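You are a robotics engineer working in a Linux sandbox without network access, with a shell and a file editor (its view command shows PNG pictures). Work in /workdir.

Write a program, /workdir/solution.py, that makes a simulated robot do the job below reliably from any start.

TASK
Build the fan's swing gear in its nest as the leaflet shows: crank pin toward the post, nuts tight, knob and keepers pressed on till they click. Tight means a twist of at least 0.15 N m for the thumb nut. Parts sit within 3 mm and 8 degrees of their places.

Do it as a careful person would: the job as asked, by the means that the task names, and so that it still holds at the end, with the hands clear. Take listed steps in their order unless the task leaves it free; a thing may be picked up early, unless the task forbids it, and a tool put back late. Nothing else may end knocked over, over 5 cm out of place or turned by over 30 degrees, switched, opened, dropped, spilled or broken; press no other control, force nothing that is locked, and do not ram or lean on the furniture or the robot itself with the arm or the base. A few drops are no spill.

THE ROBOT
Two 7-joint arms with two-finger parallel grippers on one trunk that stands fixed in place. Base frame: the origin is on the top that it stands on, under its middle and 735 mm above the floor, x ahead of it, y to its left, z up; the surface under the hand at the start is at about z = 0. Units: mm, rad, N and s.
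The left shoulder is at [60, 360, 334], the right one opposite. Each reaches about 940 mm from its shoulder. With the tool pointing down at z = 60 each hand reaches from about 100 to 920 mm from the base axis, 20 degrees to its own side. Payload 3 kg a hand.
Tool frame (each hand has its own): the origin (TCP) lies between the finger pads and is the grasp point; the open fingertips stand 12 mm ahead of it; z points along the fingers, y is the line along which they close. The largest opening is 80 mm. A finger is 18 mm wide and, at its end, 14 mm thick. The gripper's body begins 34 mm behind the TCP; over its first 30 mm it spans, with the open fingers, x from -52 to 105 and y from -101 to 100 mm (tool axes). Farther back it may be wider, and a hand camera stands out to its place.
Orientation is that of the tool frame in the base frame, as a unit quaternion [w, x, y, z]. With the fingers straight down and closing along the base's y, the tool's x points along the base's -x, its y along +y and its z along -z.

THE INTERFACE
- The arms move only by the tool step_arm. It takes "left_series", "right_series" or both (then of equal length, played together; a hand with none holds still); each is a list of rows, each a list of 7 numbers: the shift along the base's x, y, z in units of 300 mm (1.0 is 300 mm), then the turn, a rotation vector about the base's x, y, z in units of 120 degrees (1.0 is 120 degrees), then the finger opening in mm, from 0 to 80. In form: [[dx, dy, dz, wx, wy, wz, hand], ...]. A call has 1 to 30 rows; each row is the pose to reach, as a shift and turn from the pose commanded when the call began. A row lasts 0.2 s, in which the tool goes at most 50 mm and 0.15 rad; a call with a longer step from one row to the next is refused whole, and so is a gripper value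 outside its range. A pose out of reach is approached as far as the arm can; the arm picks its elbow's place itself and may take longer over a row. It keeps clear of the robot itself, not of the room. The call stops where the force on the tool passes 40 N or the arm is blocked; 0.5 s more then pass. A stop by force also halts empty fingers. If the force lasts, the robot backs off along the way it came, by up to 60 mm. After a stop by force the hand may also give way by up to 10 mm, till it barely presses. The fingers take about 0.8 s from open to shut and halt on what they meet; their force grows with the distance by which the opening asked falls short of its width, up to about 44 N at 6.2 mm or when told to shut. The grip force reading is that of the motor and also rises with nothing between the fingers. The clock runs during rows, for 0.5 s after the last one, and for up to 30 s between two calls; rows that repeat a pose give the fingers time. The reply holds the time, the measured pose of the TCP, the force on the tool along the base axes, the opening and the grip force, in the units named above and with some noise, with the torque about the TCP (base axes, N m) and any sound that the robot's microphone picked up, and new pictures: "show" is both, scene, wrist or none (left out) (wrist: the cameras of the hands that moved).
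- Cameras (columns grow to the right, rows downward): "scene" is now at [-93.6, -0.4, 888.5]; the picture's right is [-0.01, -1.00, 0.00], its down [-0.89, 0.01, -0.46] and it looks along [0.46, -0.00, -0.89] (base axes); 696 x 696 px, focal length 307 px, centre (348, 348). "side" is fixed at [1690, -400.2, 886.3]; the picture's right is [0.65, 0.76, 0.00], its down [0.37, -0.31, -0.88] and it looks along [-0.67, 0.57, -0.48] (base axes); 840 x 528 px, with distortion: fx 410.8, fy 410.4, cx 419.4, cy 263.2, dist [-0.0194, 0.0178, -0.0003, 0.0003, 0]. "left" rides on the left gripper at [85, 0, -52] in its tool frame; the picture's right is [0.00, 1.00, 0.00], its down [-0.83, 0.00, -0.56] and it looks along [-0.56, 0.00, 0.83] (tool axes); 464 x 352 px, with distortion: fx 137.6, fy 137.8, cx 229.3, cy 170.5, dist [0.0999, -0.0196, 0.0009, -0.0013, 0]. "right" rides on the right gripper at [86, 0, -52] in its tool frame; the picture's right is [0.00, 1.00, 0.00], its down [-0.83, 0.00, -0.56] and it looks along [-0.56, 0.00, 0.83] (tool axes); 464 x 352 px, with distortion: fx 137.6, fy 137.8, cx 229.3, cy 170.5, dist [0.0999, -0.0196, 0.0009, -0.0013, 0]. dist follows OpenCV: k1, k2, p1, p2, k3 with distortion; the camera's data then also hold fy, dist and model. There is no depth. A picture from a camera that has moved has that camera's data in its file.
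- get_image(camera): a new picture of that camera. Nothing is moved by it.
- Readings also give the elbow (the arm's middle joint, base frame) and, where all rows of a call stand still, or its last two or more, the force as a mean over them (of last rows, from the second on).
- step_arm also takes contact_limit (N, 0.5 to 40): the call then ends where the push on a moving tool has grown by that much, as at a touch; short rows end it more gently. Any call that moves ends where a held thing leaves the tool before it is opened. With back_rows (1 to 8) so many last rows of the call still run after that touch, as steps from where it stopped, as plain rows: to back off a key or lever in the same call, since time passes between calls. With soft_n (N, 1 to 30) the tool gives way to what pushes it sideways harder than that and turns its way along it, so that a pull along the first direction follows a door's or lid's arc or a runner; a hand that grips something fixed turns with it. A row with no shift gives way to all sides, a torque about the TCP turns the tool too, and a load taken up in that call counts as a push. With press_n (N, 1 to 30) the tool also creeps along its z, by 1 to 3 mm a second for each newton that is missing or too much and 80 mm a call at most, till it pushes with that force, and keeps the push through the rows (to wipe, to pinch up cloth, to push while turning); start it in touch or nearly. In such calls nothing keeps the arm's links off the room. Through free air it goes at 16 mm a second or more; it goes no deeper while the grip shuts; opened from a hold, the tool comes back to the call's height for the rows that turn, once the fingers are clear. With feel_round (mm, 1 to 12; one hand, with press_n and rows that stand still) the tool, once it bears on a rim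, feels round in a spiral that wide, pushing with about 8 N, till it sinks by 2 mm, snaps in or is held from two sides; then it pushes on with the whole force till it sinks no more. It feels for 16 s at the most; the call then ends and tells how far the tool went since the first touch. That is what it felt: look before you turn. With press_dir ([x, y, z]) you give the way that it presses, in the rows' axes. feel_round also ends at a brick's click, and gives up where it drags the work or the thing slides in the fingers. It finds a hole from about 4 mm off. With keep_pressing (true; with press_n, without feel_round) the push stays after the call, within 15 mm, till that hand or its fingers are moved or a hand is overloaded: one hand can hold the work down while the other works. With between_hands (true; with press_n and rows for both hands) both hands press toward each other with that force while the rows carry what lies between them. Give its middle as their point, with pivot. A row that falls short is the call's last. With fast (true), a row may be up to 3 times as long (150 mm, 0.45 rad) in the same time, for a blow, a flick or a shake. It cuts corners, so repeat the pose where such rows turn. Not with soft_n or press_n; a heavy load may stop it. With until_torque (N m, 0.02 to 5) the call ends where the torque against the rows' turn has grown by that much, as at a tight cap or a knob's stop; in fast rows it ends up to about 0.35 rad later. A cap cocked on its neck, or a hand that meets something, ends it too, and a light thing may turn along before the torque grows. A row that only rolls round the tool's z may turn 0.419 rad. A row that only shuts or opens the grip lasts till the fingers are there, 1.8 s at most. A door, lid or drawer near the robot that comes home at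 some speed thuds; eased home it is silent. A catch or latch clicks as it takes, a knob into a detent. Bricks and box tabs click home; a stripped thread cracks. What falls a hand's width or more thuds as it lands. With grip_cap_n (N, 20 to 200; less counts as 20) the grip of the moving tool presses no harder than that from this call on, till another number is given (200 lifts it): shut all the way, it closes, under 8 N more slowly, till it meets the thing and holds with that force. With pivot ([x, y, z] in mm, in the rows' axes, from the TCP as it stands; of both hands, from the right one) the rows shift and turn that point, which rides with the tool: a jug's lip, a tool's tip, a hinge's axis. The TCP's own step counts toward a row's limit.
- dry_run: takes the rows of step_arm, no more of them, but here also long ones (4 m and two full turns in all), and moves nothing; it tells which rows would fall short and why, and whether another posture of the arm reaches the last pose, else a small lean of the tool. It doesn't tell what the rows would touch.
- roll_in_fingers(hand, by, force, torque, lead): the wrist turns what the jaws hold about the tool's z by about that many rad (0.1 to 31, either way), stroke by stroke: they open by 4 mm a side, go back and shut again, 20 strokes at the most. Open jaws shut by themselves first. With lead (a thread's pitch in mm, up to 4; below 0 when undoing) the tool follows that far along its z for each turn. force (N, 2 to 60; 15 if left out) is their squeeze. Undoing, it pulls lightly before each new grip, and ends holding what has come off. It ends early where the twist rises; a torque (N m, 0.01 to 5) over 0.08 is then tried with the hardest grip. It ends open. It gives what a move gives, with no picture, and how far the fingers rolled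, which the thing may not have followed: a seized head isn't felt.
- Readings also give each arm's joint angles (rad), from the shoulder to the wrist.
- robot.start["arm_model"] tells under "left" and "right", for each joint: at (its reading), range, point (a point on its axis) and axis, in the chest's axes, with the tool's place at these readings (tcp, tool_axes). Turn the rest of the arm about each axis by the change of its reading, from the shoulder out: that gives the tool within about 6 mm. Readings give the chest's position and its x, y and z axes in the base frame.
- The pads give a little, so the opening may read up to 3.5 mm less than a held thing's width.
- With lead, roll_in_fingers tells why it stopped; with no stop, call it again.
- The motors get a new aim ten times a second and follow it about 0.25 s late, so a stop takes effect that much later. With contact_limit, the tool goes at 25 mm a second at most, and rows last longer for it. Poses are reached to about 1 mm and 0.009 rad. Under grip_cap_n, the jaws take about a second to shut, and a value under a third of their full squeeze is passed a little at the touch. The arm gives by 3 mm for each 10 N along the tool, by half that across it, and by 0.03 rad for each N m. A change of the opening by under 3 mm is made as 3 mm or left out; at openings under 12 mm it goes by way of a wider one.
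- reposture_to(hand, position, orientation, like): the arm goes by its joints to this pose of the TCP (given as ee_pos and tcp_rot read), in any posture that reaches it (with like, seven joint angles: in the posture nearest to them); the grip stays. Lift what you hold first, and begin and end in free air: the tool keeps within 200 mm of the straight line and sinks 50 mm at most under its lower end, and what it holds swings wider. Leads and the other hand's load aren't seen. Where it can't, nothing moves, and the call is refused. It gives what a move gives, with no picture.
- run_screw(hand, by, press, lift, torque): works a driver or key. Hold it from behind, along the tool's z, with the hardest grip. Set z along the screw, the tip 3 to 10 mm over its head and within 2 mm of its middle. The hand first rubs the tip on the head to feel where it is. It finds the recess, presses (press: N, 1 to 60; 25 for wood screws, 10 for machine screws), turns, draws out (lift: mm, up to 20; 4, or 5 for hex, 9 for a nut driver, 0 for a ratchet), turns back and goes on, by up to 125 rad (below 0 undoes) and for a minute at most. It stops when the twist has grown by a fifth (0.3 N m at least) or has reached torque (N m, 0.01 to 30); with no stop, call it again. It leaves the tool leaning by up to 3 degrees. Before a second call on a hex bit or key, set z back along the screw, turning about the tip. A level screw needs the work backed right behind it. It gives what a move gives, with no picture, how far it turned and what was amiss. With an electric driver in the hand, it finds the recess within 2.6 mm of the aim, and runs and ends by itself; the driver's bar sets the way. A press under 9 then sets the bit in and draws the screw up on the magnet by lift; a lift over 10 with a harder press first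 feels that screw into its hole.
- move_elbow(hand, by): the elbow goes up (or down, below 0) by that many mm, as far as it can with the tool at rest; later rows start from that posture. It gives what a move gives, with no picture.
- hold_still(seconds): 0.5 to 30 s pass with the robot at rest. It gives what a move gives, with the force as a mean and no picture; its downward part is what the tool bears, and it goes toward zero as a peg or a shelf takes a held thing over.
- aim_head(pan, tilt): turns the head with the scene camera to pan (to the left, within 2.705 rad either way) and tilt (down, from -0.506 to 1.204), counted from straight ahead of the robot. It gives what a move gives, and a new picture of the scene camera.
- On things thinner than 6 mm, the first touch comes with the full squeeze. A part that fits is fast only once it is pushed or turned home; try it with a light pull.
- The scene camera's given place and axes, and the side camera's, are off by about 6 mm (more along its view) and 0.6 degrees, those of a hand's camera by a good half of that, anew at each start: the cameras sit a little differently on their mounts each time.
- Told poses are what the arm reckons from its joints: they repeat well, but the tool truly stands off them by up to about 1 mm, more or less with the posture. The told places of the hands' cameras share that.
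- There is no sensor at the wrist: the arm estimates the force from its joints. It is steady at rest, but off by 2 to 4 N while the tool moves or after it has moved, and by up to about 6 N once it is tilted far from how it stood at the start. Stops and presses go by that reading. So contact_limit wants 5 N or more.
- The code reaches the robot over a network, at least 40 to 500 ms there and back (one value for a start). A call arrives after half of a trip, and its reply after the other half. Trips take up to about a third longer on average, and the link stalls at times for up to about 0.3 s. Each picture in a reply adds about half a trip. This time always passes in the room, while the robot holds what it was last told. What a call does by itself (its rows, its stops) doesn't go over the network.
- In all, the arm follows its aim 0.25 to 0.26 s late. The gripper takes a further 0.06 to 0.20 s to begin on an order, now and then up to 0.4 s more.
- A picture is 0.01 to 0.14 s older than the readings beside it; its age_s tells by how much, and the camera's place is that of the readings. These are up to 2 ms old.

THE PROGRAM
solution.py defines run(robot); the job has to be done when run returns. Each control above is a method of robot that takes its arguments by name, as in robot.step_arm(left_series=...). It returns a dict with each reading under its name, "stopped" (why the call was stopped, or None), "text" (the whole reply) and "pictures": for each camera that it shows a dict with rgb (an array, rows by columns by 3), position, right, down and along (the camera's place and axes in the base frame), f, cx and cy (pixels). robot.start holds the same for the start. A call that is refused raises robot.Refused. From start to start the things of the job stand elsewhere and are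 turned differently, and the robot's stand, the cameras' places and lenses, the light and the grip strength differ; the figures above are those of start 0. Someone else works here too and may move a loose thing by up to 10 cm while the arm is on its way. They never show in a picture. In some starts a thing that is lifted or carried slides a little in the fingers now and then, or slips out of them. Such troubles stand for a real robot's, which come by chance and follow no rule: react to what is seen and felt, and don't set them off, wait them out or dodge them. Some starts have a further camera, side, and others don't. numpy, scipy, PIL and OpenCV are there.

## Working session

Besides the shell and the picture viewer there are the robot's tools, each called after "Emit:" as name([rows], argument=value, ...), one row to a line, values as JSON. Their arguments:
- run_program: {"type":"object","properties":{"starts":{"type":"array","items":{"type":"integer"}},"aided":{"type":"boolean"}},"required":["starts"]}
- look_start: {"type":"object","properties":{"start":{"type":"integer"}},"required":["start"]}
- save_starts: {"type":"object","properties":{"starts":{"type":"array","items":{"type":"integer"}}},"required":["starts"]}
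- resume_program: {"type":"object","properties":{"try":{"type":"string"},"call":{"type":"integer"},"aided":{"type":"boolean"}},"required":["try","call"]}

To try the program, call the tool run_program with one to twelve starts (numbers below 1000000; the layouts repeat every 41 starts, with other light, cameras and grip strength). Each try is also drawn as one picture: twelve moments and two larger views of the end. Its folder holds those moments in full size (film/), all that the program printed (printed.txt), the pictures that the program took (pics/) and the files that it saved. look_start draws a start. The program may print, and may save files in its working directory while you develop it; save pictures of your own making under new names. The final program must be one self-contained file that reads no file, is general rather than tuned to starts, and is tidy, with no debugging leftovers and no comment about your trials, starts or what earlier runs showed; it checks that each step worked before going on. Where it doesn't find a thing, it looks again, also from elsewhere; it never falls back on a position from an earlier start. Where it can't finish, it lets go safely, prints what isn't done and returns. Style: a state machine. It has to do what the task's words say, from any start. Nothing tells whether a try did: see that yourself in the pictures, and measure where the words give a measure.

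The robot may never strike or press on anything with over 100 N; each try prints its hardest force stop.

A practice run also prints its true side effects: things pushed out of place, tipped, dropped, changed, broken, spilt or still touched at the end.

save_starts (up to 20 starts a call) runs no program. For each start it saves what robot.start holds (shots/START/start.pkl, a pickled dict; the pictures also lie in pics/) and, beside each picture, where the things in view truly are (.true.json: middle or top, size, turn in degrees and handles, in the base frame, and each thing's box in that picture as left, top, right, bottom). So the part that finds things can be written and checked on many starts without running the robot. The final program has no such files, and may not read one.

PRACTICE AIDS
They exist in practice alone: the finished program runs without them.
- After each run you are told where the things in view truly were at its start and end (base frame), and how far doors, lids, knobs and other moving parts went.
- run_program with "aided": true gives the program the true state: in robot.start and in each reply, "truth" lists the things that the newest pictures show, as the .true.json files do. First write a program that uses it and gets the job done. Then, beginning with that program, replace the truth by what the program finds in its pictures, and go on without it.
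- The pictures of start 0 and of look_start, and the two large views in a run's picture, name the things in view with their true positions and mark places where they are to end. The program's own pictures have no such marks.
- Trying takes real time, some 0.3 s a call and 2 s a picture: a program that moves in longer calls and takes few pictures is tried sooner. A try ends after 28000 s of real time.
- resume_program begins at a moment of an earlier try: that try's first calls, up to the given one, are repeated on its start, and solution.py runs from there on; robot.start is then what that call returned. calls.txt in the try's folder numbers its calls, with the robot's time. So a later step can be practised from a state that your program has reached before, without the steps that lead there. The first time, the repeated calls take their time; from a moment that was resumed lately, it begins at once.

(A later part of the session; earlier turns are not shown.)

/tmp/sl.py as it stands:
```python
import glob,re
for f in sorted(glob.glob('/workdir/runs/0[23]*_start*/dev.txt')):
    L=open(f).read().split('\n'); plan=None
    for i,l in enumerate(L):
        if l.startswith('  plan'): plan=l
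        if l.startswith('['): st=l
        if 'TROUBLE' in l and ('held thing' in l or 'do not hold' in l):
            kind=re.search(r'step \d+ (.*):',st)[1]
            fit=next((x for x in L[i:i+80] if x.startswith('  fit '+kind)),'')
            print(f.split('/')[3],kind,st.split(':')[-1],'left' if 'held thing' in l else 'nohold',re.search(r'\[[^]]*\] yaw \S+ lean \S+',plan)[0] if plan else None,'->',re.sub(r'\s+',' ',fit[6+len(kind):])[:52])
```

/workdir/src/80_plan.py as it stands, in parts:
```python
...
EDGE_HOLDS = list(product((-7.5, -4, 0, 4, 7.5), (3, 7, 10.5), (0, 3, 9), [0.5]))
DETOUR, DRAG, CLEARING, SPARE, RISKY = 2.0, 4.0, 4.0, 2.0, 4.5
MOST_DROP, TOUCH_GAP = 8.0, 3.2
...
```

```bash
cd /workdir; cat /tmp/f1a.txt /tmp/f1b.txt | awk '{print $2}' | sort | uniq -c; cat /tmp/f1a.txt /tmp/f1b.txt | grep NONE | cut -c1-130; python3 /tmp/sl.py | cut -c1-190
```

```text
     41 NONE
      6 blocker
     26 edge
    527 plain
16 NONE | lid [ 439. -218.   61.] z-0.00 r405 [(36, 'fix'), (45, 'link')] 5
40 NONE | link [ 344. -214.   15.] z1.00 r320 [(2, 'fix'), (25, 'fix')] 3
42 NONE | link [ 346. -109.   46.] z-0.00 r381 [(0, 'fix'), (45, 'fix')] 30
80 NONE | link [369. -81.  14.] z1.00 r416 [(8, 'fix'), (22, 'case')] 1
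96 NONE | link [387. -35.  40.] z0.00 r461 [(6, 'lid'), (13, 'fix')] 0
114 NONE | link [ 357. -239.   46.] z0.00 r320 [(14, 'fix'), (61, 'fix')] 34
166 NONE | link [ 351. -233.   44.] z0.00 r318 [(13, 'fix'), (61, 'keeper')] 28
178 NONE | link [ 336. -252.   15.] z1.00 r297 [(9, 'fix'), (45, 'fix')] 1
186 NONE | lid [ 410. -137.   58.] z-0.00 r415 [(24, 'link'), (29, 'fix')] 0
224 NONE | lid [426. -22.  48.] z0.58 r498 [(6, 'case'), (6, 'fix')] 0
252 NONE | lid [ 412. -195.   60.] z-0.00 r389 [(47, 'keeper'), (53, 'link')] 0
276 NONE | pull knob [ 171. -369.   10.] z-0.00 r112 [(185, 'keeper'), (200, 'fix')] edge 18 2
288 NONE | link [ 375. -260.   47.] z-0.00 r330 [(32, 'fix'), (81, 'keeper')] 37
302 NONE | link [403. -60.  36.] z-0.00 r456 [(15, 'case'), (16, 'fix')] 0
310 NONE | lid [ 445. -166.   62.] z0.00 r431 [(65, 'link'), (69, 'fix')] 0
338 NONE | link [312. -63.  45.] z-0.00 r390 [(21, 'fix'), (32, 'fix')] 25
420 NONE | link [ 371. -187.   38.] z-0.00 r356 [(28, 'fix'), (72, 'fix')] 0
430 NONE | link [ 362. -111.   32.] z-0.00 r391 [(17, 'fix'), (25, 'fix')] 0
444 NONE | pull knob [ 167. -373.   10.] z-0.00 r108 [(187, 'keeper'), (206, 'fix')] edge 20 2
464 NONE | lid [418. -99.  60.] z0.11 r444 [(27, 'link'), (31, 'fix')] 0
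568 NONE | link [397. -70.  14.] z1.00 r445 [(9, 'fix'), (23, 'case')] 1
570 NONE | link [ 266. -182.   46.] z0.00 r273 [(38, 'fix'), (68, 'fix')] 27
19 NONE | worm gear [425. -27.  23.] z-0.56 r494 [(5, 'fix'), (11, 'case')] 51
21 NONE | link [333. -42.  14.] z1.00 r420 [(1, 'fix'), (3, 'case')] 3
25 NONE | clutch spindle [208. 294.  19.] z-0.14 r162 [(12, 'fix'), (13, 'fix')] 12
47 NONE | link [ 353. -116.   21.] z0.00 r381 [(2, 'fix'), (19, 'fix')] 0
135 NONE | lid [ 350. -236.   40.] z0.74 r316 [(6, 'keeper'), (51, 'keeper')] 0
175 NONE | lid [ 467. -142.   23.] z-1.00 r462 [(62, 'fix'), (72, 'case')] 36
229 NONE | keeper [334.   3.  18.] z0.00 r450 [(1, 'fix'), (4, 'case')] 4
231 NONE | lid [ 427. -416.   62.] z-0.00 r372 [(30, 'keeper'), (104, 'pull knob')] 0
251 NONE | lid [ 465. -179.   23.] z-1.00 r444 [(75, 'fix'), (75, 'link')] 43
257 NONE | link [ 357. -105.   28.] z0.00 r392 [(2, 'fix'), (28, 'fix')] 0
277 NONE | lid [ 452. -111.   61.] z0.00 r464 [(59, 'link'), (61, 'fix')] 0
283 NONE | link [ 357. -139.   32.] z0.00 r370 [(4, 'fix'), (48, 'fix')] 0
305 NONE | link [369. -98.  37.] z-0.00 r405 [(24, 'fix'), (31, 'fix')] 0
307 NONE | thumb nut [ 338. -145.   20.] z0.86 r352 [(0, 'case'), (0, 'fix')] 15
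467 NONE | lid [ 410. -330.   47.] z0.61 r351 [(24, 'link'), (28, 'keeper')] 0
469 NONE | lid [ 432. -161.   61.] z0.00 r422 [(42, 'link'), (45, 'fix')] 0
527 NONE | lid [ 453. -141.   62.] z0.00 r450 [(56, 'fix'), (56, 'link')] 0
581 NONE | lid [ 431. -158.   40.] z0.74 r423 [(35, 'link'), (37, 'fix')] 0
597 NONE | link [ 343. -159.   14.] z1.00 r347 [(8, 'fix'), (35, 'fix')] 1
024_start15 keeper  carry left [ 367.42 -530.12   20.39] yaw 90 lean -30 ->  [ 418.53 -354.28 17.74] [0. 0. 1.] 0 [1.98 0.83 0.6
026_start13 idler axle  carry left [270.84 370.32  48.12] yaw 40 lean 0 ->  [277. 232.7 15.06] [ 0.05 -1. 0. ] 43 [2.83 0.78 0.
026_start13 idler axle  grip nohold [270.27 250.87  37.61] yaw -78 lean -10 ->  [276.92 232.9 14.91] [ 0.04 -1. 0.03] 88 [2.38 0.68
026_start2 worm shaft  carry left [258.91 218.83  34.19] yaw -0 lean -0 ->  [295.2 219.56 25.02] [ 1. -0. 0.] 0 [1.55 0.71 0.54
027_start2 idler axle  grip nohold [308.89 139.98  28.61] yaw 41 lean -0 ->  [302.48 130.74 14.68] [0.76 0.65 0. ] -49 [3.19 0.8
027_start2 clutch spindle  grip nohold [299.95 289.66  33.03] yaw -143 lean -5 ->  [290.81 283.51 17.77] [ 0.76 0.65 -0.1 ] -104 [1.37
027_start2 clutch spindle  grip nohold [300.5  289.08  33.03] yaw -141 lean -5 ->  [288.48 286.76 17.3 ] [ 0.77 0.63 -0.1 ] -177 [1.38
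027_start2 clutch spindle  grip nohold [298.32 292.05  33.03] yaw -143 lean -5 ->  [289.54 285.23 17.28] [ 0.73 0.68 -0.1 ] -101 [1.38
027_start2 clutch spindle  grip nohold [298.98 291.2   33.03] yaw -139 lean -5 ->  [288.18 286.43 17.17] [ 0.7 0.71 -0.1 ] -170 [1.38 
027_start2 clutch spindle  grip nohold [297.37 292.79  33.03] yaw -137 lean -5 ->  [288.37 286.48 16.85] [ 0.62 0.78 -0.1 ] -164 [1.38
027_start2 clutch spindle  grip nohold [296.84 293.77  33.03] yaw -131 lean -5 ->  [288.69 286.31 16.26] [ 0.56 0.82 -0.1 ] -160 [1.26
027_start2 clutch spindle  grip nohold [296.62 294.18  33.03] yaw -126 lean -5 ->  [286.97 287.4 16.47] [ 0.51 0.85 -0.1 ] -157 [1.37 
027_start2 clutch spindle  grip nohold [292.53 293.31  34.7 ] yaw -123 lean 23 -> 
027_start3 idler axle  grip nohold [304.46 223.9   28.93] yaw -143 lean 0 ->  [307.05 238.28 14.67] [0.79 0.61 0. ] 128 [3.37 0.7
027_start5 idler axle  grip nohold [207.69 303.78  29.86] yaw 141 lean -7 ->  [223.72 308.38 14.5 ] [-0.78 0.62 0. ] -129 [2.87 0
027_start5 clutch spindle  insert nohold [374.92 198.35  31.86] yaw 4 lean -30 ->  [482. 132.58 37.81] [-0. -0. -1.] 180 [ 0.16 -0.07 
029_start13 worm shaft  carry left [259.28 218.77  34.28] yaw -0 lean -0 ->  [248.76 227.06 27.2 ] [ 0.98 -0.01 0.21] 6 [1.25 0.
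029_start17 thumb nut  carry left [ 190.9  -394.82   19.96] yaw -8 lean 44 ->  [ 176.18 -393.59 9. ] [ 0. -0. -1.] -18 [1.61 0.81 
029_start41 idler axle  carry left [270.98 370.73  48.06] yaw 120 lean 0 ->  [359.69 216.07 14.75] [ 0.72 -0.7 0. ] -134 [3.19 0
029_start42 crank gear  carry left [360.78 212.15  61.24] yaw 115 lean 0 ->  [360.62 212.94 43.07] [0. 0. 1.] -39 [1.37 0.8 0.73
029_start42 thumb nut  carry left [ 238.25 -245.89   26.74] yaw -110 lean 0 ->  [ 237.91 -244.12 18.32] [0. 0. 1.] 1 [1.74 0.88 0.8
029_start46 thumb nut  carry left [ 278.88 -276.91   26.73] yaw -40 lean 0 ->  [ 280.74 -238.44 15.36] [0. 0. 1.] 72 [1.61 0.86 0.
029_start52 pull knob  carry left [ 205.16 -323.15   30.28] yaw -180 lean -22 ->  [ 299.92 -243.09 22.63] [-0.64 -0.76 0. ] -130 [1.8
032_start82 pull knob  grip nohold [ 213.34 -381.72   26.83] yaw -160 lean -15 ->  [ 205. -392.66 9.05] [0. 0. 1.] 0 [2.1 0.86 0.95] [
032_start95 thumb nut  carry left [ 201.77 -146.86   27.09] yaw -36 lean 0 ->  [ 200.71 -147.03 19.39] [0. 0. 1.] 3 [1.48 0.9 0.67
032_start95 thumb nut  carry left [ 200.71 -147.03   27.09] yaw -67 lean 0 ->  [432.19 -18.17 19.07] [ 0. -0. -1.] -180 [1.64 0.87
032_start97 idler axle  carry left [270.79 220.99  47.93] yaw 60 lean 0 ->  [317.21 180.32 12.83] [-0.94 0.34 0. ] -110 [1.83 0
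033_start97 idler axle  carry left [334.4  183.9   27.78] yaw -111 lean -20 ->  [338.35 177.74 13.06] [ 0.9 -0.44 0.01] 156 [1.85 0
033_start97 idler axle  grip nohold [339.43 179.92  28.41] yaw -116 lean -10 -> 
```

```bash
cd /workdir; sed -i 's/^DETOUR, DRAG, CLEARING, SPARE, RISKY = 2.0, 4.0, 4.0, 2.0, 4.5/DETOUR, DRAG, CLEARING, SPARE, RISKY = 2.0, 8.0, 4.0, 2.0, 4.5/' src/80_plan.py; cat src/50_vision.py src/70_find.py; sed -n 1,176p src/30_shapes.py
```

```text
# ---------------------------------------------------------------- pictures

def nudge(x):
    """A small change of pose from a shift in mm and a turn in rad."""
    return Pose(x[:3], rot_vec(x[3:6]))


def camera_pose(data):
    axes = np.stack([data['right'], data['down'], data['along']], 1)
    return Pose(data['position'], Rotation.from_matrix(axes).as_matrix())


def ramp(x, low, high):
    return np.clip((x - low) / (high - low), 0, 1)


# How much a pixel has of a colour, from its log(red / green) and log(blue / green) less those of the board.
TINTS = {'grey': lambda r, b: ramp(0.35 * b - r, 0, 0.2) * ramp(0.35 * b - r, 0.5, 0.36),
         'red': lambda r, b: ramp(r + 0.25 * b, 0.25, 0.55),
         'green': lambda r, b: ramp(-r, 0.2, 0.5) * ramp(b, 0.35, 0.15),
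         'blue': lambda r, b: ramp(b, 0.35, 0.6),
         'brass': lambda r, b: ramp(-b, 0.15, 0.55) * ramp(r, -0.25, -0.05)}


class Lens:
    """A hand camera: where it is told to sit on the tool, and the correction found for that."""

    def __init__(self, data, tool):
        self.on_tool = tool.inv() @ camera_pose(data)
        self.correction = Pose()
        self.board_chroma = np.zeros(2)


class Picture:
    """A hand camera's picture, with the tool pose and the opening at which it was taken."""

    def __init__(self, data, lens, opening):
        self.data, self.lens, self.opening = data, lens, opening
        self.rgb = np.asarray(data['rgb'], np.float32)
        self.told = camera_pose(data)
        self.tool = self.told @ lens.on_tool.inv()

    @property
    def camera(self):
        return self.told @ self.lens.correction

    def pixels(self, seen):
        """Pixels of points in the camera's frame."""
        data = self.data
        depth = np.maximum(seen[..., 2], 1e-3)
        x, y = np.clip(seen[..., 0] / depth, -2, 2), np.clip(seen[..., 1] / depth, -2, 2)
        k1, k2, p1, p2, k3 = data.get('dist', np.zeros(5))
        r2 = np.minimum(x * x + y * y, 4.5)
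        radial = 1 + r2 * (k1 + r2 * (k2 + r2 * k3))
        u = x * radial + 2 * p1 * x * y + p2 * (r2 + 2 * x * x)
        v = y * radial + p1 * (r2 + 2 * y * y) + 2 * p2 * x * y
        return np.stack([data['cx'] + data['f'] * u, data['cy'] + data.get('fy', data['f']) * v], -1)

    def project(self, points):
        return self.pixels(self.camera.inv()(points))

    def cast(self, pixels, height):
        """The points at a height that the pixels look at."""
        data, camera = self.data, self.camera
        matrix = np.array([[data['f'], 0, data['cx']], [0, data.get('fy', data['f']), data['cy']], [0, 0, 1]])
        flat = cv2.undistortPoints(np.reshape(pixels, (-1, 1, 2)).astype(float), matrix, vec(*data['dist']))[:, 0]
        rays = np.c_[flat, np.ones(len(flat))] @ camera.R.T
        return camera.p + rays * (height - camera.p[2]) / np.minimum(rays[:, 2:], -0.02)

    def sample(self, pixels, image=None):
        image = self.rgb if image is None else image
        flat = pixels.reshape(-1, pixels.shape[-2], 2).astype(np.float32)
        values = cv2.remap(image, flat, None, cv2.INTER_CUBIC, borderMode=cv2.BORDER_REPLICATE)
        return values.reshape(pixels.shape[:-1] + image.shape[2:])

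    def brightness(self, points):
        return np.median(self.sample(self.project(points)))

    @cached_property
    def usable(self):
        """The pixels that show neither the gripper nor the picture's rim."""
        mask = np.zeros(self.rgb.shape[:2], np.uint8)
        for box in hand_solids(self.opening)[3:]:
            hull = cv2.convexHull(self.project(self.tool(box.grid(8))).round().astype(np.int32))
            cv2.fillConvexPoly(mask, hull, 1)
        mask[int(self.project(self.tool((20, 0, -34)))[1]) - 4:] = 1
        mask[[0, -1]] = mask[:, [0, -1]] = 1
        return cv2.dilate(mask, np.ones((5, 5), np.uint8)) == 0

    def indices(self, pixels):
        rows, columns = self.rgb.shape[:2]
        whole = np.clip(pixels, 0, (columns - 1, rows - 1)).round().astype(int)
        return whole[..., 1], whole[..., 0]

    def shows(self, pixels):
        return self.usable[self.indices(pixels)]

    @cached_property
    def chroma(self):
        logs = np.log(cv2.GaussianBlur(self.rgb, (0, 0), 0.6) + 4)
        return logs[..., ::2] - logs[..., 1:2]

    def tint(self, colour):
        return TINTS[colour](*np.moveaxis(self.chroma - self.lens.board_chroma, -1, 0)).astype(np.float32)

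    def silhouette(self, *bodies, holes=True):
        """The pixels that some bodies cover."""
        mask = np.zeros(self.rgb.shape[:2], np.uint8)
        for body in bodies:
            to_camera = self.camera.inv() @ body.pose
            for solid in body.shape.solids:
                loops = [to_camera(loop) for loop in (solid.hull, *(peepholes(solid, to_camera.inv().p) if holes else ()))]
                loops = [self.pixels(loop[loop[:, 2] > 2]) for loop in loops]
                cv2.fillPoly(mask, [cv2.convexHull(np.int32(8 * loop)) for loop in loops if len(loop)], 1, shift=3)
        return mask

    def shadow_of(self, bodies):
        """The pixels in which large bodies hide the table."""
        rows, columns = self.rgb.shape[:2]
        ground = self.cast(np.mgrid[2:rows:4, 2:columns:4][::-1].transpose(1, 2, 0), 0.0)
        hidden = np.any([body.hides(ground, self.camera.p) for body in bodies], 0)
        return cv2.resize(np.uint8(hidden).reshape(-1, (columns + 1) // 4), (columns, rows), interpolation=cv2.INTER_NEAREST)

    def visible_edges(self, body, others=()):
        """Points and tangents, in the body's frame, of the edges that this picture shows of it."""
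        eye = self.camera.p
        points, tangents = body.shape.edges(body.pose.inv()(eye))
        world = body.pose(points)
        keep = self.shows(self.project(world))
        for blocker in (body, *others):
            keep[keep] = ~blocker.hides(world[keep], eye)
        return points[keep], tangents[keep]

    @cached_property
    def edge_maps(self):
        """For eight directions, how clearly an edge runs that way at or next to each pixel."""
        smooth = cv2.GaussianBlur(self.rgb, (0, 0), 0.6)
        du, dv = (cv2.Sobel(smooth, cv2.CV_32F, *order, ksize=1) for order in ((1, 0), (0, 1)))
        across = [contrast(dv * np.cos(a) - du * np.sin(a)) for a in np.arange(8) * np.pi / 8]
        maps = [np.clip((across[i] - across[(i + 4) % 8] - 3) / 12, 0, 1).astype(np.float32) for i in range(8)]
        return np.array([(cv2.GaussianBlur(m, (0, 0), 0.8) - 0.3) * self.usable for m in maps])

    def edge_scores(self, points, tangents, shifts):
        """How well model edges, given in the base frame, meet the picture's edges for each shift."""
        scores = []
        for some in np.array_split(shifts, len(shifts) * len(points) // 300000 + 1):
            pixels = self.project(points + some[:, None])
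            along = self.project(points + 0.5 * tangents + some[:, None]) - pixels
            direction = np.round(np.arctan2(along[..., 1], along[..., 0]) * 8 / np.pi).astype(int) % 8
            scores.append(self.edge_maps[(direction, *self.indices(pixels))].sum(1))
        return np.concatenate(scores)

    def edge_match(self, body, shifts, others=(), every=1):
        points, tangents = self.visible_edges(body, others)
        return self.edge_scores(body.pose(points[::every]), tangents[::every] @ body.pose.R.T, shifts)

    def find_edges(self, pixels, normals, reach):
        """How far along its normal each pixel is from an edge, and how distinct that edge is."""
        steps = np.arange(-reach - 1.5, reach + 1.6, 0.5)
        line = pixels[:, None] + steps[:, None] * normals[:, None]
        sideways = normals[:, None, ::-1] * (1, -1)
        profile = np.mean([self.sample(line + s * sideways) for s in (-1, 0, 1)], 0)
        strength = contrast(profile[:, 2:] - profile[:, :-2])
        left, middle, right = strength[:, :-2], strength[:, 1:-1], strength[:, 2:]
        steps = steps[2:-2]
        score = np.where((middle >= left) & (middle > right), middle, 0) * np.exp(-0.7 * (steps / reach) ** 2)
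        rows, best = np.arange(len(pixels)), score.argmax(1)
        left, middle, right = left[rows, best], middle[rows, best], right[rows, best]
        offset = steps[best] + 0.25 * np.clip((left - right) / np.minimum(left + right - 2 * middle, -1e-6), -1, 1)
        return offset, np.where(score[rows, best] > 0, np.clip((middle - 4) / 10, 0, 1), 0)


def contrast(slope):
    """The size of a colour difference, with changes of hue counted more than those of brightness."""
    hue = slope - slope.mean(-1, keepdims=True)
    return np.sqrt((slope ** 2).mean(-1) + 3 * (hue ** 2).mean(-1))


def lattice(x, y, z, step):
    """Shifts up to x, y and z either way."""
    axes = [np.arange(-(size // step), size // step + 1) * step for size in (x, y, z)]
    return np.stack(np.meshgrid(*axes), -1).reshape(-1, 3).astype(float)


def normals_of(pixels_of, points, tangents):
    along = unit(pixels_of(points + 0.2 * tangents) - pixels_of(points - 0.2 * tangents))
    return along[:, ::-1] * (1, -1)


def fit_edges(views, spread, reaches=(5, 3.5, 2.5, 1.5, 1.5)):
    """Fits parameters, starting from zero, so that model edges lie on the pictures' edges.

    A view is (picture, points, tangents, place): place(x) is the model's pose in the camera's frame.
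    spread is how far each parameter is expected to be off. Returns the parameters and the share of the
    model's edges that was found in the pictures.
    """
    spread = np.asarray(spread, float)
    free = np.flatnonzero(spread > 0)
    x, support = np.zeros(len(spread)), 0.0
    views = [view for view in views if len(view[1])]
    for reach in reaches if views else ():
        slopes, offsets, weights = [], [], []
        for picture, points, tangents, place in views:
            pose = place(x)
            pixels = picture.pixels(pose(points))
            normals = normals_of(lambda p: picture.pixels(pose(p)), points, tangents)
            offset, weight = picture.find_edges(pixels, normals, reach)
            moved = [picture.pixels(place(x + 1e-3 * spread * (np.arange(len(x)) == i))(points)) for i in free]
            slopes.append((((np.array(moved) - pixels) * normals).sum(-1) / 1e-3).T)
            offsets.append(offset)
            weights.append(weight)
        slopes, offsets, weights = np.vstack(slopes), np.concatenate(offsets), np.concatenate(weights)
        step = np.zeros(len(free))
        for scale in (1.0, 0.6, 0.35, 0.35):
            trust = weights / (1 + ((offsets - slopes @ step) / (scale * reach)) ** 2) ** 2
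            step = np.linalg.solve(slopes.T @ (trust[:, None] * slopes) + np.eye(len(free)),
                                   slopes.T @ (trust * offsets) - x[free] / spread[free])
        x[free] += step * spread[free]
        support = float(np.mean(weights * (np.abs(offsets - slopes @ step) < 0.9)))
    return x, support


def fit_body(body, pictures, spread, others=(), axes=np.eye(3), reaches=(4, 3, 2, 1.5, 1.5)):
    """The pose at which a body best meets the pictures' edges, and the share of its edges found there.

    spread gives how far it may be shifted along, and turned about, the given axes.
    """
    def moved(x):
        return body.pose.turned(rot_vec(axes @ x[3:]), body.centre).shifted(axes @ x[:3])

    views = [(picture, *picture.visible_edges(body, others), lambda x, to=picture.camera.inv(): to @ moved(x))
             for picture in pictures]
    x, support = fit_edges(views, spread, reaches)
    return moved(x), support


# ---------------------------------------------------------------- finding a part and how it lies

Fit = namedtuple('Fit', 'score pose contrast support')
LOOKALIKES = {'grey': ('grey', 'green', 'blue', 'brass', 'any')}


def disc(radius):
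    return cv2.getStructuringElement(cv2.MORPH_ELLIPSE, (2 * int(radius) + 1,) * 2)


def spread_directions(step):
    """Rotations that point z all over the sphere, about a step apart."""
    return [rot_z(heading) @ rot_y(tilt) for tilt in np.linspace(0, np.pi, round(np.pi / step) + 1)
            for heading in np.linspace(0, 2 * np.pi, max(round(2 * np.pi * np.sin(tilt) / step), 1), endpoint=False)]


class Search:
    """The search for one kind of part among all that is known to stand on the table."""

    MARGIN = 120

    def __init__(self, cell, kind):
        self.cell, self.kind = cell, kind
        self.known = cell.things() + cell.scenery()
        self.tint, self.padded_tint = lru_cache(self.tint), lru_cache(self.padded_tint)

    def tint(self, picture):
        """The picture in the part's colour; NaN where something known could look the same."""
        colours = LOOKALIKES.get(self.kind.colour, (self.kind.colour, 'any'))
        unsure = picture.silhouette(*[body for body in self.cell.things() if body.colour in colours], holes=False)
        unsure |= picture.shadow_of([body for body in self.cell.scenery() if body.colour in colours])
        unsure = cv2.dilate(unsure, disc(2)) | ~picture.usable
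        if self.kind.colour != 'grey':
            unsure |= picture.rgb[..., 1] > 245
        return np.where(unsure, np.nan, picture.tint(self.kind.colour))

    # -- where

    def patches(self, picture, points, cell_size):
        """For a level grid of points, how much of a patch of the part's colour and size lies there."""
        pixels = picture.project(points)
        tint = self.tint(picture)[picture.indices(pixels)]
        tint[TABLE.distance(self.cell.board.inv()(points)) > 0] = np.nan
        filled = np.nan_to_num(tint, nan=1.0)
        patches = cv2.morphologyEx(filled, cv2.MORPH_TOPHAT, disc((0.8 * self.kind.girth + 4) / cell_size))
        middle, around = (cv2.GaussianBlur(patches * np.isfinite(tint), (0, 0), share * self.kind.girth / cell_size)
                          for share in (0.3, 1.0))
        return middle - around

    def level_grid(self, middle, size, cell_size):
        grid = lattice(size, size, 0, cell_size)
        return (middle + grid).reshape(round(len(grid) ** 0.5), -1, 3)

    def sightings(self, picture):
        """Places where a picture may show the part, each with a score."""
        eye = picture.camera.p
        points = self.level_grid(eye * (1, 1, 0) + UP * (self.cell.board.p[2] + 5), 280, 2)
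        score = self.patches(picture, points, 2) * ramp(np.linalg.norm(points - eye, axis=-1), 520, 200)
        peaks = (score == ndimage.maximum_filter(score, int(self.kind.shape.radius) + 5)) & (score > 0.12)
        return list(zip(score[peaks], points[peaks]))

    def meeting_point(self, pictures, near):
        """The point near a guess at which all pictures show a patch like the part, and its score."""
        found, size = [], 30 + self.kind.shape.radius
        for height in self.cell.ground(near) + np.arange(5, 75, 7):
            points = self.level_grid(near * (1, 1, 0) + UP * height, size + self.kind.girth, size / 30)
            score = np.min([self.patches(picture, points, size / 30) for picture in pictures], 0)
< truncated lines 306-315 >
....MARGIN, constant_values=0.4)

    def contrasts(self, picture, part, shifts):
        """For each shift, how much more of the part's colour lies inside its outline than just outside."""
        inside = picture.silhouette(part)
        if not inside.any():
            return np.zeros(len(shifts))
        x, y, w, h = cv2.boundingRect(inside)
        inside = np.pad(inside[y:y + h, x:x + w], 5)
        ring = cv2.dilate(inside, disc(3 + (w + h > 70))) - inside
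        moves = picture.project(part.centre + shifts) - picture.project(part.centre)
        reach = int(min(np.abs(moves).max() + 2, self.MARGIN - 5))
        x, y = x + self.MARGIN - 5 - reach, y + self.MARGIN - 5 - reach
        window = self.padded_tint(picture)[y:y + h + 10 + 2 * reach, x:x + w + 10 + 2 * reach]
        scores = cv2.matchTemplate(window, np.float32(inside / inside.sum() - ring / ring.sum()), cv2.TM_CCORR)
        return ndimage.map_coordinates(scores, (moves + reach).T[::-1], order=1)

    def shifted_best(self, pictures, pose, shifts):
        part = Part(self.kind, pose)
        scores = np.mean([self.contrasts(picture, part, shifts) for picture in pictures], 0)
        sunk = self.cell.ground(part.centre + shifts) - part.points[:, 2].min() - shifts[:, 2]
        scores -= 0.03 * np.maximum(sunk - 2 - BOARD_TOP * self.cell.by_the_edge(part), 0)
        return scores.max(), pose.shifted(shifts[scores.argmax()])

    def climb(self, pictures, pose, turns):
        """Turns and shifts the part for as long as its outline fits better."""
        radius = self.kind.shape.radius
        best = self.shifted_best(pictures, pose, lattice(6, 6, 6, 1) * (radius + 25) / 50)
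        for turn in turns:
            for _ in range(3):
                score, pose = best
                for axis, side in product(pose.R.T[:2 + (self.kind.fits is not None)], SIDES):
                    tried = best[1].turned(rot_vec(axis * side * turn), best[1](self.kind.shape.centre))
                    best = max(best, self.shifted_best(pictures, tried, lattice(3, 3, 3, 1) * (radius + 25) / 60),
                               key=lambda pair: pair[0])
                if best[0] < score + 0.004:
                    break
        return best

    def rough_poses(self, pictures, point):
        """Poses whose outline fits: the best upright one, and the best few that lie otherwise."""
        kind, shape = self.kind, self.kind.shape
        rolls = rad(np.arange(0, 360, 20)) if kind.sides else [0.0]
        shifts = lattice(6, 6, 4, 1) * (shape.radius + 12) / 10
        found = [self.shifted_best(pictures, Pose(point - R @ shape.centre, R), shifts)
                 for R in (tilt @ rot_z(roll) for tilt in spread_directions(rad(45 if kind.sides else 22.5)) for roll in rolls)]
        upright = max(found[:len(rolls)], key=lambda pair: pair[0])[1]
        starts = []
        for _, pose in sorted(found, key=lambda pair: -pair[0]):
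            if len(starts) < 4 and all(abs(pose.axis @ other.axis) < 0.88 for other in starts):
                starts.append(pose)
        poses = [self.climb(pictures, upright, [])[1]] + [self.climb(pictures, pose, rad([12, 6, 3]))[1] for pose in starts]
        flips = [np.eye(3), rot_y(np.pi)] + [rot_z(np.pi), rot_z(np.pi) @ rot_y(np.pi)] * bool(kind.sides)
        return [pose @ Pose().turned(flip, shape.centre) for pose in poses for flip in flips]

    def edge_evidence(self, pictures, pose, shifts):
        scores = [picture.edge_match(Part(self.kind, pose), shifts, self.known) for picture in pictures]
        return np.mean(scores, 0) / len(self.kind.shape.creases[0])

    def polished(self, pictures, pose, tilt=0.08):
        """Fits the edges, starting from a rough pose."""
        kind, nowhere = self.kind, np.zeros((1, 3))
        shifts = lattice(3, 3, 3, 1) * (kind.shape.radius + 40) / 70
        pose = pose.shifted(shifts[self.edge_evidence(pictures, pose, shifts).argmax()])
        turn = 0.08 * (kind.fits is not None or (tilt == 0 and abs(pose.axis[2]) < 0.99))
        pose, support = fit_body(Part(kind, pose), pictures, (1.5, 1.5, 1.5, tilt, tilt, turn), self.known,
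                                 pose.R if tilt else np.eye(3))
        contrast, evidence = self.shifted_best(pictures, pose, nowhere)[0], self.edge_evidence(pictures, pose, nowhere)[0]
        return Fit(contrast + 2 * evidence + self.likelihood(Part(kind, pose), tilt == 0), pose, contrast, support)

    def likelihood(self, part, resting):
        """A part is likely to rest on the ground, and cannot lie in it."""
        if self.cell.by_the_edge(part):
            return 0.12 * resting
        gap = self.cell.height_of(part)
        return 0.3 * resting * ramp(gap, 4.5, 3) - 0.3 * ramp(gap, -1.3, -3)

    def resting_poses(self, fits):
        """The poses to be expected near those that were fitted: level, lying on the ground, or in the part's holder."""
        parts = [Part(self.kind, fit.pose) for fit in fits]
        poses = [part.pose.turned(rot_vec(np.cross(part.pose.axis, UP)), part.centre)
                 for part in parts if angle_between(part.pose.axis, UP) < rad(20)][:1]
        if self.kind is NUT:
            poses += [pose @ NUT.flip.raised(4) for pose in poses]
        for part in parts[:3]:
            pose = part.laid_down()
            if angle_between(pose.axis, part.pose.axis) < rad(12) and pose.axis[2] < 0.95:
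                poses.append(pose)
        if self.kind in CAPS:
            turns = [np.eye(3), rot_y(np.pi), *(rot_z(rad(np.arange(0, 360, 20))) @ ALONG_X)]
            poses += [Pose(parts[0].centre - R @ self.kind.shape.centre, R) for R in turns]
        if self.kind.home is not None:
            holder = Part(self.kind, self.cell.board @ self.kind.home)
            poses += [holder.pose] * bool(holder.distance(parts[0].centre) < 10)
        return [Pose(pose.p, rot_z(pose.yaw)) if pose.axis[2] > 0.9 else pose for pose in poses]

    def with_pin_found(self, pictures, pose):
        """The crank turned about its axis till its pin meets the pictures."""
        pin, shifts = Shape(CRANK.shape.solids[-1]), lattice(0.5, 0.5, 0.5, 0.5)
        poses = [pose @ Pose(R=rot_z(turn)) for turn in rad(np.arange(0, 360, 6))]
        return max(poses, key=lambda turned: sum(
            picture.edge_match(Body(pin, turned), shifts, [Part(CRANK, turned)]) for picture in pictures).max())

    def with_bore_found(self, pictures, pose):
        """A cap turned end for end, if need be, so that its bore lies where the pictures show a dark spot."""
        votes = 0.0
        for picture, (z, side) in product(pictures, ((0, -1), (self.kind.height, 1))):
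            facing = side * pose.axis @ unit(picture.camera.p - pose(z * UP))
            if facing > 0.3:
                middle, rim = (picture.brightness(pose(circle(radius, z * UP)[0])) for radius in (1.2, 5))
                dev('    end', side, round(facing, 2), round(middle / rim, 2))  #DEV
                votes += side * facing * (middle / rim - 0.6)
        return pose if votes >= 0 else pose @ self.kind.flip

    def best_fit(self, pictures, point):
        """How the part most likely lies near a point."""
        fits = sorted((self.polished(pictures, pose) for pose in self.rough_poses(pictures, point)), key=lambda fit: -fit.score)
        fit = max(fits[:1] + [self.polished(pictures, pose, 0) for pose in self.resting_poses(fits)], key=lambda fit: fit.score)
        if self.kind is CRANK:
            fit = self.polished(pictures, self.with_pin_found(pictures, fit.pose), 0.03 * (fit.pose.axis[2] < 0.9999))
        if self.kind in CAPS:
            fit = fit._replace(pose=self.with_bore_found(pictures, fit.pose))
        if self.kind.two_ended and fit.pose.axis[2] < 0:
            fit = fit._replace(pose=fit.pose @ self.kind.flip)
        return fit


# ---------------------------------------------------------------- shapes

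class Cylinder:
    """An upright cylinder with an optional bore."""

    def __init__(self, radius, z0, z1, at=(0, 0), bore=0.0):
        self.radius, self.z0, self.z1, self.at, self.bore = radius, z0, z1, vec(*at), bore
        self.holes = [(*at, bore)] if bore else []

    def distance(self, points):
        r = np.hypot(points[..., 0] - self.at[0], points[..., 1] - self.at[1])
        out = np.maximum(r - self.radius, self.bore - r) if self.bore else r - self.radius
        along = np.maximum(self.z0 - points[..., 2], points[..., 2] - self.z1)
        return np.hypot(np.maximum(out, 0), np.maximum(along, 0)) + np.minimum(np.maximum(out, along), 0)

    def creases(self):
        return [circle(r, (*self.at, z)) for r in (self.radius, self.bore) if r for z in (self.z0, self.z1)]

    @cached_property
    def hull(self):
        return np.vstack([circle(self.radius, (*self.at, z))[0][::2] for z in (self.z0, self.z1)])

    def outline(self, eye):
        x, y = eye[:2] - self.at
        sides = np.arctan2(y, x) + vec(1, -1) * np.arccos(self.radius / max(self.radius, np.hypot(x, y)))
        feet = self.at + self.radius * np.stack([np.cos(sides), np.sin(sides)], 1)
        return [segment((*foot, self.z0), (*foot, self.z1)) for foot in feet]


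class Box:
    """A box along the axes, with optional upright holes given as (x, y, radius)."""

    def __init__(self, x, y, z, holes=()):
        self.low, self.high = np.sort(np.array([x, y, z], float)).T
        self.z0, self.z1, self.holes = self.low[2], self.high[2], holes

    def distance(self, points):
        out = np.maximum(self.low - points, points - self.high)
        distance = np.linalg.norm(np.maximum(out, 0), axis=-1) + np.minimum(out.max(-1), 0)
        for x, y, radius in self.holes:
            distance = np.maximum(distance, radius - np.hypot(points[..., 0] - x, points[..., 1] - y))
        return distance

    def creases(self):
        corners = [np.where(pick, self.high, self.low) for pick in np.ndindex(2, 2, 2)]
        sides = [segment(corners[i], corners[i + bit]) for bit in (1, 2, 4) for i in range(8) if not i & bit]
        return sides + [circle(radius, (x, y, self.high[2])) for x, y, radius in self.holes]

    @cached_property
    def hull(self):
        return self.grid(40)

    def outline(self, eye):
        return []

    def grid(self, spacing):
        """Points on its faces."""
        axes = [np.linspace(a, b, int((b - a) / spacing) + 2) for a, b in zip(self.low, self.high)]
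        points = np.stack(np.meshgrid(*axes), -1).reshape(-1, 3)
        return points[self.distance(points) > -0.01]


def circle(radius, centre):
    a = np.linspace(0, 2 * np.pi, int(np.clip(6 * radius, 16, 64)), endpoint=False)
    return (centre + radius * np.stack([np.cos(a), np.sin(a), 0 * a], 1),
            np.stack([-np.sin(a), np.cos(a), 0 * a], 1))


def segment(a, b):
    a, b = vec(*a), vec(*b)
    count = int(min(np.linalg.norm(b - a) / 1.5, 32))
    along = (np.arange(count)[:, None] + 0.5) / max(count, 1)
    return a + along * (b - a), 0 * along + unit(b - a)


def peepholes(solid, eye):
    """For each hole through a solid, the points round what an eye sees through it."""
    for x, y, radius in solid.holes:
        ends = np.array([circle(radius, (x, y, z))[0] for z in (solid.z0, solid.z1)])
        crossing = ends + (eye - ends) * (ends[::-1] - ends)[..., 2:] / ((eye - ends)[..., 2:] + 1e-6)
        through = np.linalg.norm(crossing[..., :2] - (x, y), axis=-1) < radius
        if through.sum() > 2:
            yield ends[through]


def joined(curves):
    return np.vstack([p for p, _ in curves]), np.vstack([t for _, t in curves])


class Shape:
    """A union of solids, with the edges that a camera can see of it."""

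    def __init__(self, *solids):
        self.solids = solids

    def distance(self, points):
        return np.min([solid.distance(points) for solid in self.solids], 0)

    def all_creases(self):
        return joined([curve for solid in self.solids for curve in solid.creases()])

    def is_crease(self, points, tangents):
        """False where the solids join flush, or the point lies inside."""
        u = unit(np.cross(tangents, (0.3, 0.5, 0.8)))
        a = np.linspace(0, 2 * np.pi, 16, endpoint=False)[:, None, None]
        share = (self.distance(points + 0.3 * (np.cos(a) * u + np.sin(a) * np.cross(tangents, u))) < 0).mean(0)
        return (np.abs(share - 0.5) > 0.15) & (share < 0.9) & (share > 0.1)

    @cached_property
    def creases(self):
        points, tangents = self.all_creases()
        keep = self.is_crease(points, tangents)
        return points[keep], tangents[keep]

    @cached_property
    def centre(self):
        return (self.creases[0].min(0) + self.creases[0].max(0)) / 2

    @cached_property
    def radius(self):
        return np.linalg.norm(self.creases[0] - self.centre, axis=1).max()

    @cached_property
    def undersides(self):
        """The directions that point down when it lies on a flat top."""
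        return ConvexHull(np.vstack([solid.hull for solid in self.solids] + [self.creases[0]])).equations[:, :3]

    def edges(self, eye):
        return joined([self.creases] + [curve for solid in self.solids for curve in solid.outline(eye)])


class Body:
    """A shape at a pose."""

    def __init__(self, shape, pose, colour='grey'):
        self.shape, self.pose, self.colour = shape, pose, colour

    @property
    def centre(self):
        return self.pose(self.shape.centre)

    @property
    def points(self):
        return self.pose(self.shape.creases[0])

    def distance(self, points):
        return self.shape.distance(self.pose.inv()(points))

    def laid_down(self):
        """The nearest pose in which it would lie on a flat top."""
        normals = self.shape.undersides @ self.pose.R.T
        down = normals[normals[:, 2].argmin()]
        return self.pose.turned(rot_vec(unit(np.cross(UP, down)) * angle_between(down, -UP)), self.centre)

    def gap(self, points, limit):
        """The least distance to some points, up to a limit."""
        for axis, middle in enumerate(self.centre):
            points = points[np.abs(points[:, axis] - middle) < self.shape.radius + limit]
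        return self.distance(points).min(initial=limit) if len(points) else limit

    def hides(self, points, eye):
        """Which points lie behind this body as seen from eye."""
        points, eye = self.pose.inv()(points), self.pose.inv()(eye)
        toward, length = unit(eye - points), np.linalg.norm(eye - points, axis=1)
        travelled, hidden = np.full(len(points), 1.2), np.zeros(len(points), bool)
        live = np.flatnonzero(np.linalg.norm(np.cross(self.shape.centre - points, toward), axis=1) < self.shape.radius)
        while len(live):
            gap = self.shape.distance(points[live] + travelled[live, None] * toward[live])
            hidden[live] = gap < -0.15
            travelled[live] += np.maximum(gap, 1.5)
            live = live[~hidden[live] & (travelled[live] < length[live] - 25)]
        return hidden
```

```bash
cd /workdir; grep -n '.\{121,\}' src/*.py | grep -v '#DEV' | cut -c1-200
```

```text
src/35_parts.py:105:        return np.linalg.norm(self.centre - pose(self.shape.centre)) < 3 and angle_between(self.pose.axis, pose.axis) < rad(8)
src/40_arm.py:82:        return (3 * sideways + 0.25 * np.abs(q[:, 2]) + 0.25 * np.abs(q[:, 4]) + 1.5 * (np.abs(q[:, 4]) > 1.5) + 0.05 * np.abs(q[:, 6] + 0.8)
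src/50_vision.py:114:                loops = [to_camera(loop) for loop in (solid.hull, *(peepholes(solid, to_camera.inv().p) if holes else ()))]
src/50_vision.py:124:        return cv2.resize(np.uint8(hidden).reshape(-1, (columns + 1) // 4), (columns, rows), interpolation=cv2.INTER_NEAREST)
src/60_cell.py:93:        found = cheapest([(0.4 * (hand != self.active) + 0.15 * abs(wrap(yaw - HANDY_YAW[hand])), (hand, tool_pose(point, yaw)))
src/60_cell.py:110:        return tool.shifted(point - tool(self.lenses[hand].on_tool.p + distance * vec(-np.sin(sight), 0, np.cos(sight))))
src/60_cell.py:123:        others = [body for body in self.things() + self.scenery() if body.distance(point) > 6] + [Body(BOARD, self.board)]
src/60_cell.py:125:        for hand, heading, lean, farther in product(hands, rad(np.arange(-180, 180, 15)), VIEW_LEANS, range(0, 200, 15)):
src/60_cell.py:130:            cost += sum(4 * max(0, 0.9 - angle_between(unit(eye - point), unit(old.camera.p - point))) for old in unlike)
src/60_cell.py:176:            slopes.append(np.hstack([np.eye(3)] + [-picture.told.R * (picture.lens is lens) for lens in self.lenses.values()]))
src/70_find.py:124:                 for R in (tilt @ rot_z(roll) for tilt in spread_directions(rad(45 if kind.sides else 22.5)) for roll in rolls)]
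src/70_find.py:130:        poses = [self.climb(pictures, upright, [])[1]] + [self.climb(pictures, pose, rad([12, 6, 3]))[1] for pose in starts]
src/70_find.py:146:        contrast, evidence = self.shifted_best(pictures, pose, nowhere)[0], self.edge_evidence(pictures, pose, nowhere)[0]
src/70_find.py:195:        fits = sorted((self.polished(pictures, pose) for pose in self.rough_poses(pictures, point)), key=lambda fit: -fit.score)
src/70_find.py:196:        fit = max(fits[:1] + [self.polished(pictures, pose, 0) for pose in self.resting_poses(fits)], key=lambda fit: fit.score)
src/75_scout.py:29:        return self.cell.look_at(point, distance, rad(45 if earlier else 10), CLOSE_SIGHT, floor, yaw=yaw, unlike=earlier)
src/75_scout.py:85:        for score, point in sorted((seen for view in views for seen in search.sightings(view)), key=lambda seen: -seen[0]):
src/80_plan.py:57:        turned = Grip(grip.pose.turned(rot_z(heading), kind.grip), grip.width, grip.cost, grip if kind.fits is None else None)
src/80_plan.py:281:        """A plan to draw the part over the ground to where it can be gripped. One that would roll goes along its axis."""
src/80_plan.py:283:        start = lru_cache(None)(lambda hand, grip: self.access(hand, grip, self.part.pose, 0, self.others + [self.part], 2.5))
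src/80_plan.py:287:            if not start(hand, grip) or any(self.cell.crowding(pose @ grip.pose, 0, self.others, 0) is None for pose in poses):
src/80_plan.py:297:                for way in ways for run in [self.free_run(way)] for steps in {min(len(run), most) for most in (7, 12, 22)} if steps > 1]
src/90_job.py:94:        cell.loose, cell.fitted = ([part for part in parts if part is not self.part] for parts in (cell.loose, cell.fitted))
src/90_job.py:125:        above = max(part.points[:, 2].max(), cell.board.p[2] + 12) + 7 - tool(hand_corners(self.plan.opening))[:, 2].min()
src/90_job.py:131:        spread = (0.7, 0.7, 0, 0, 0, 0.02) if lying and part.kind is not SHAFT else (2, 2, 0.5, 0, 0, 0.05 * (lying or part.kind.fits is not None))
src/90_job.py:176:        self.arm.come_down(self.goal @ self.held.inv(), self.kind.entry + 8 if self.plan.to_seat else 20, contact_limit=12)
src/90_job.py:379:        boss, boss_support = fit_body(Body(BOSS, seat), [picture], (1.5, 1.5, 0.3, 0, 0, 0), others + [Body(pin, seat)], reaches=(3, 2, 1.5, 1.5))
```

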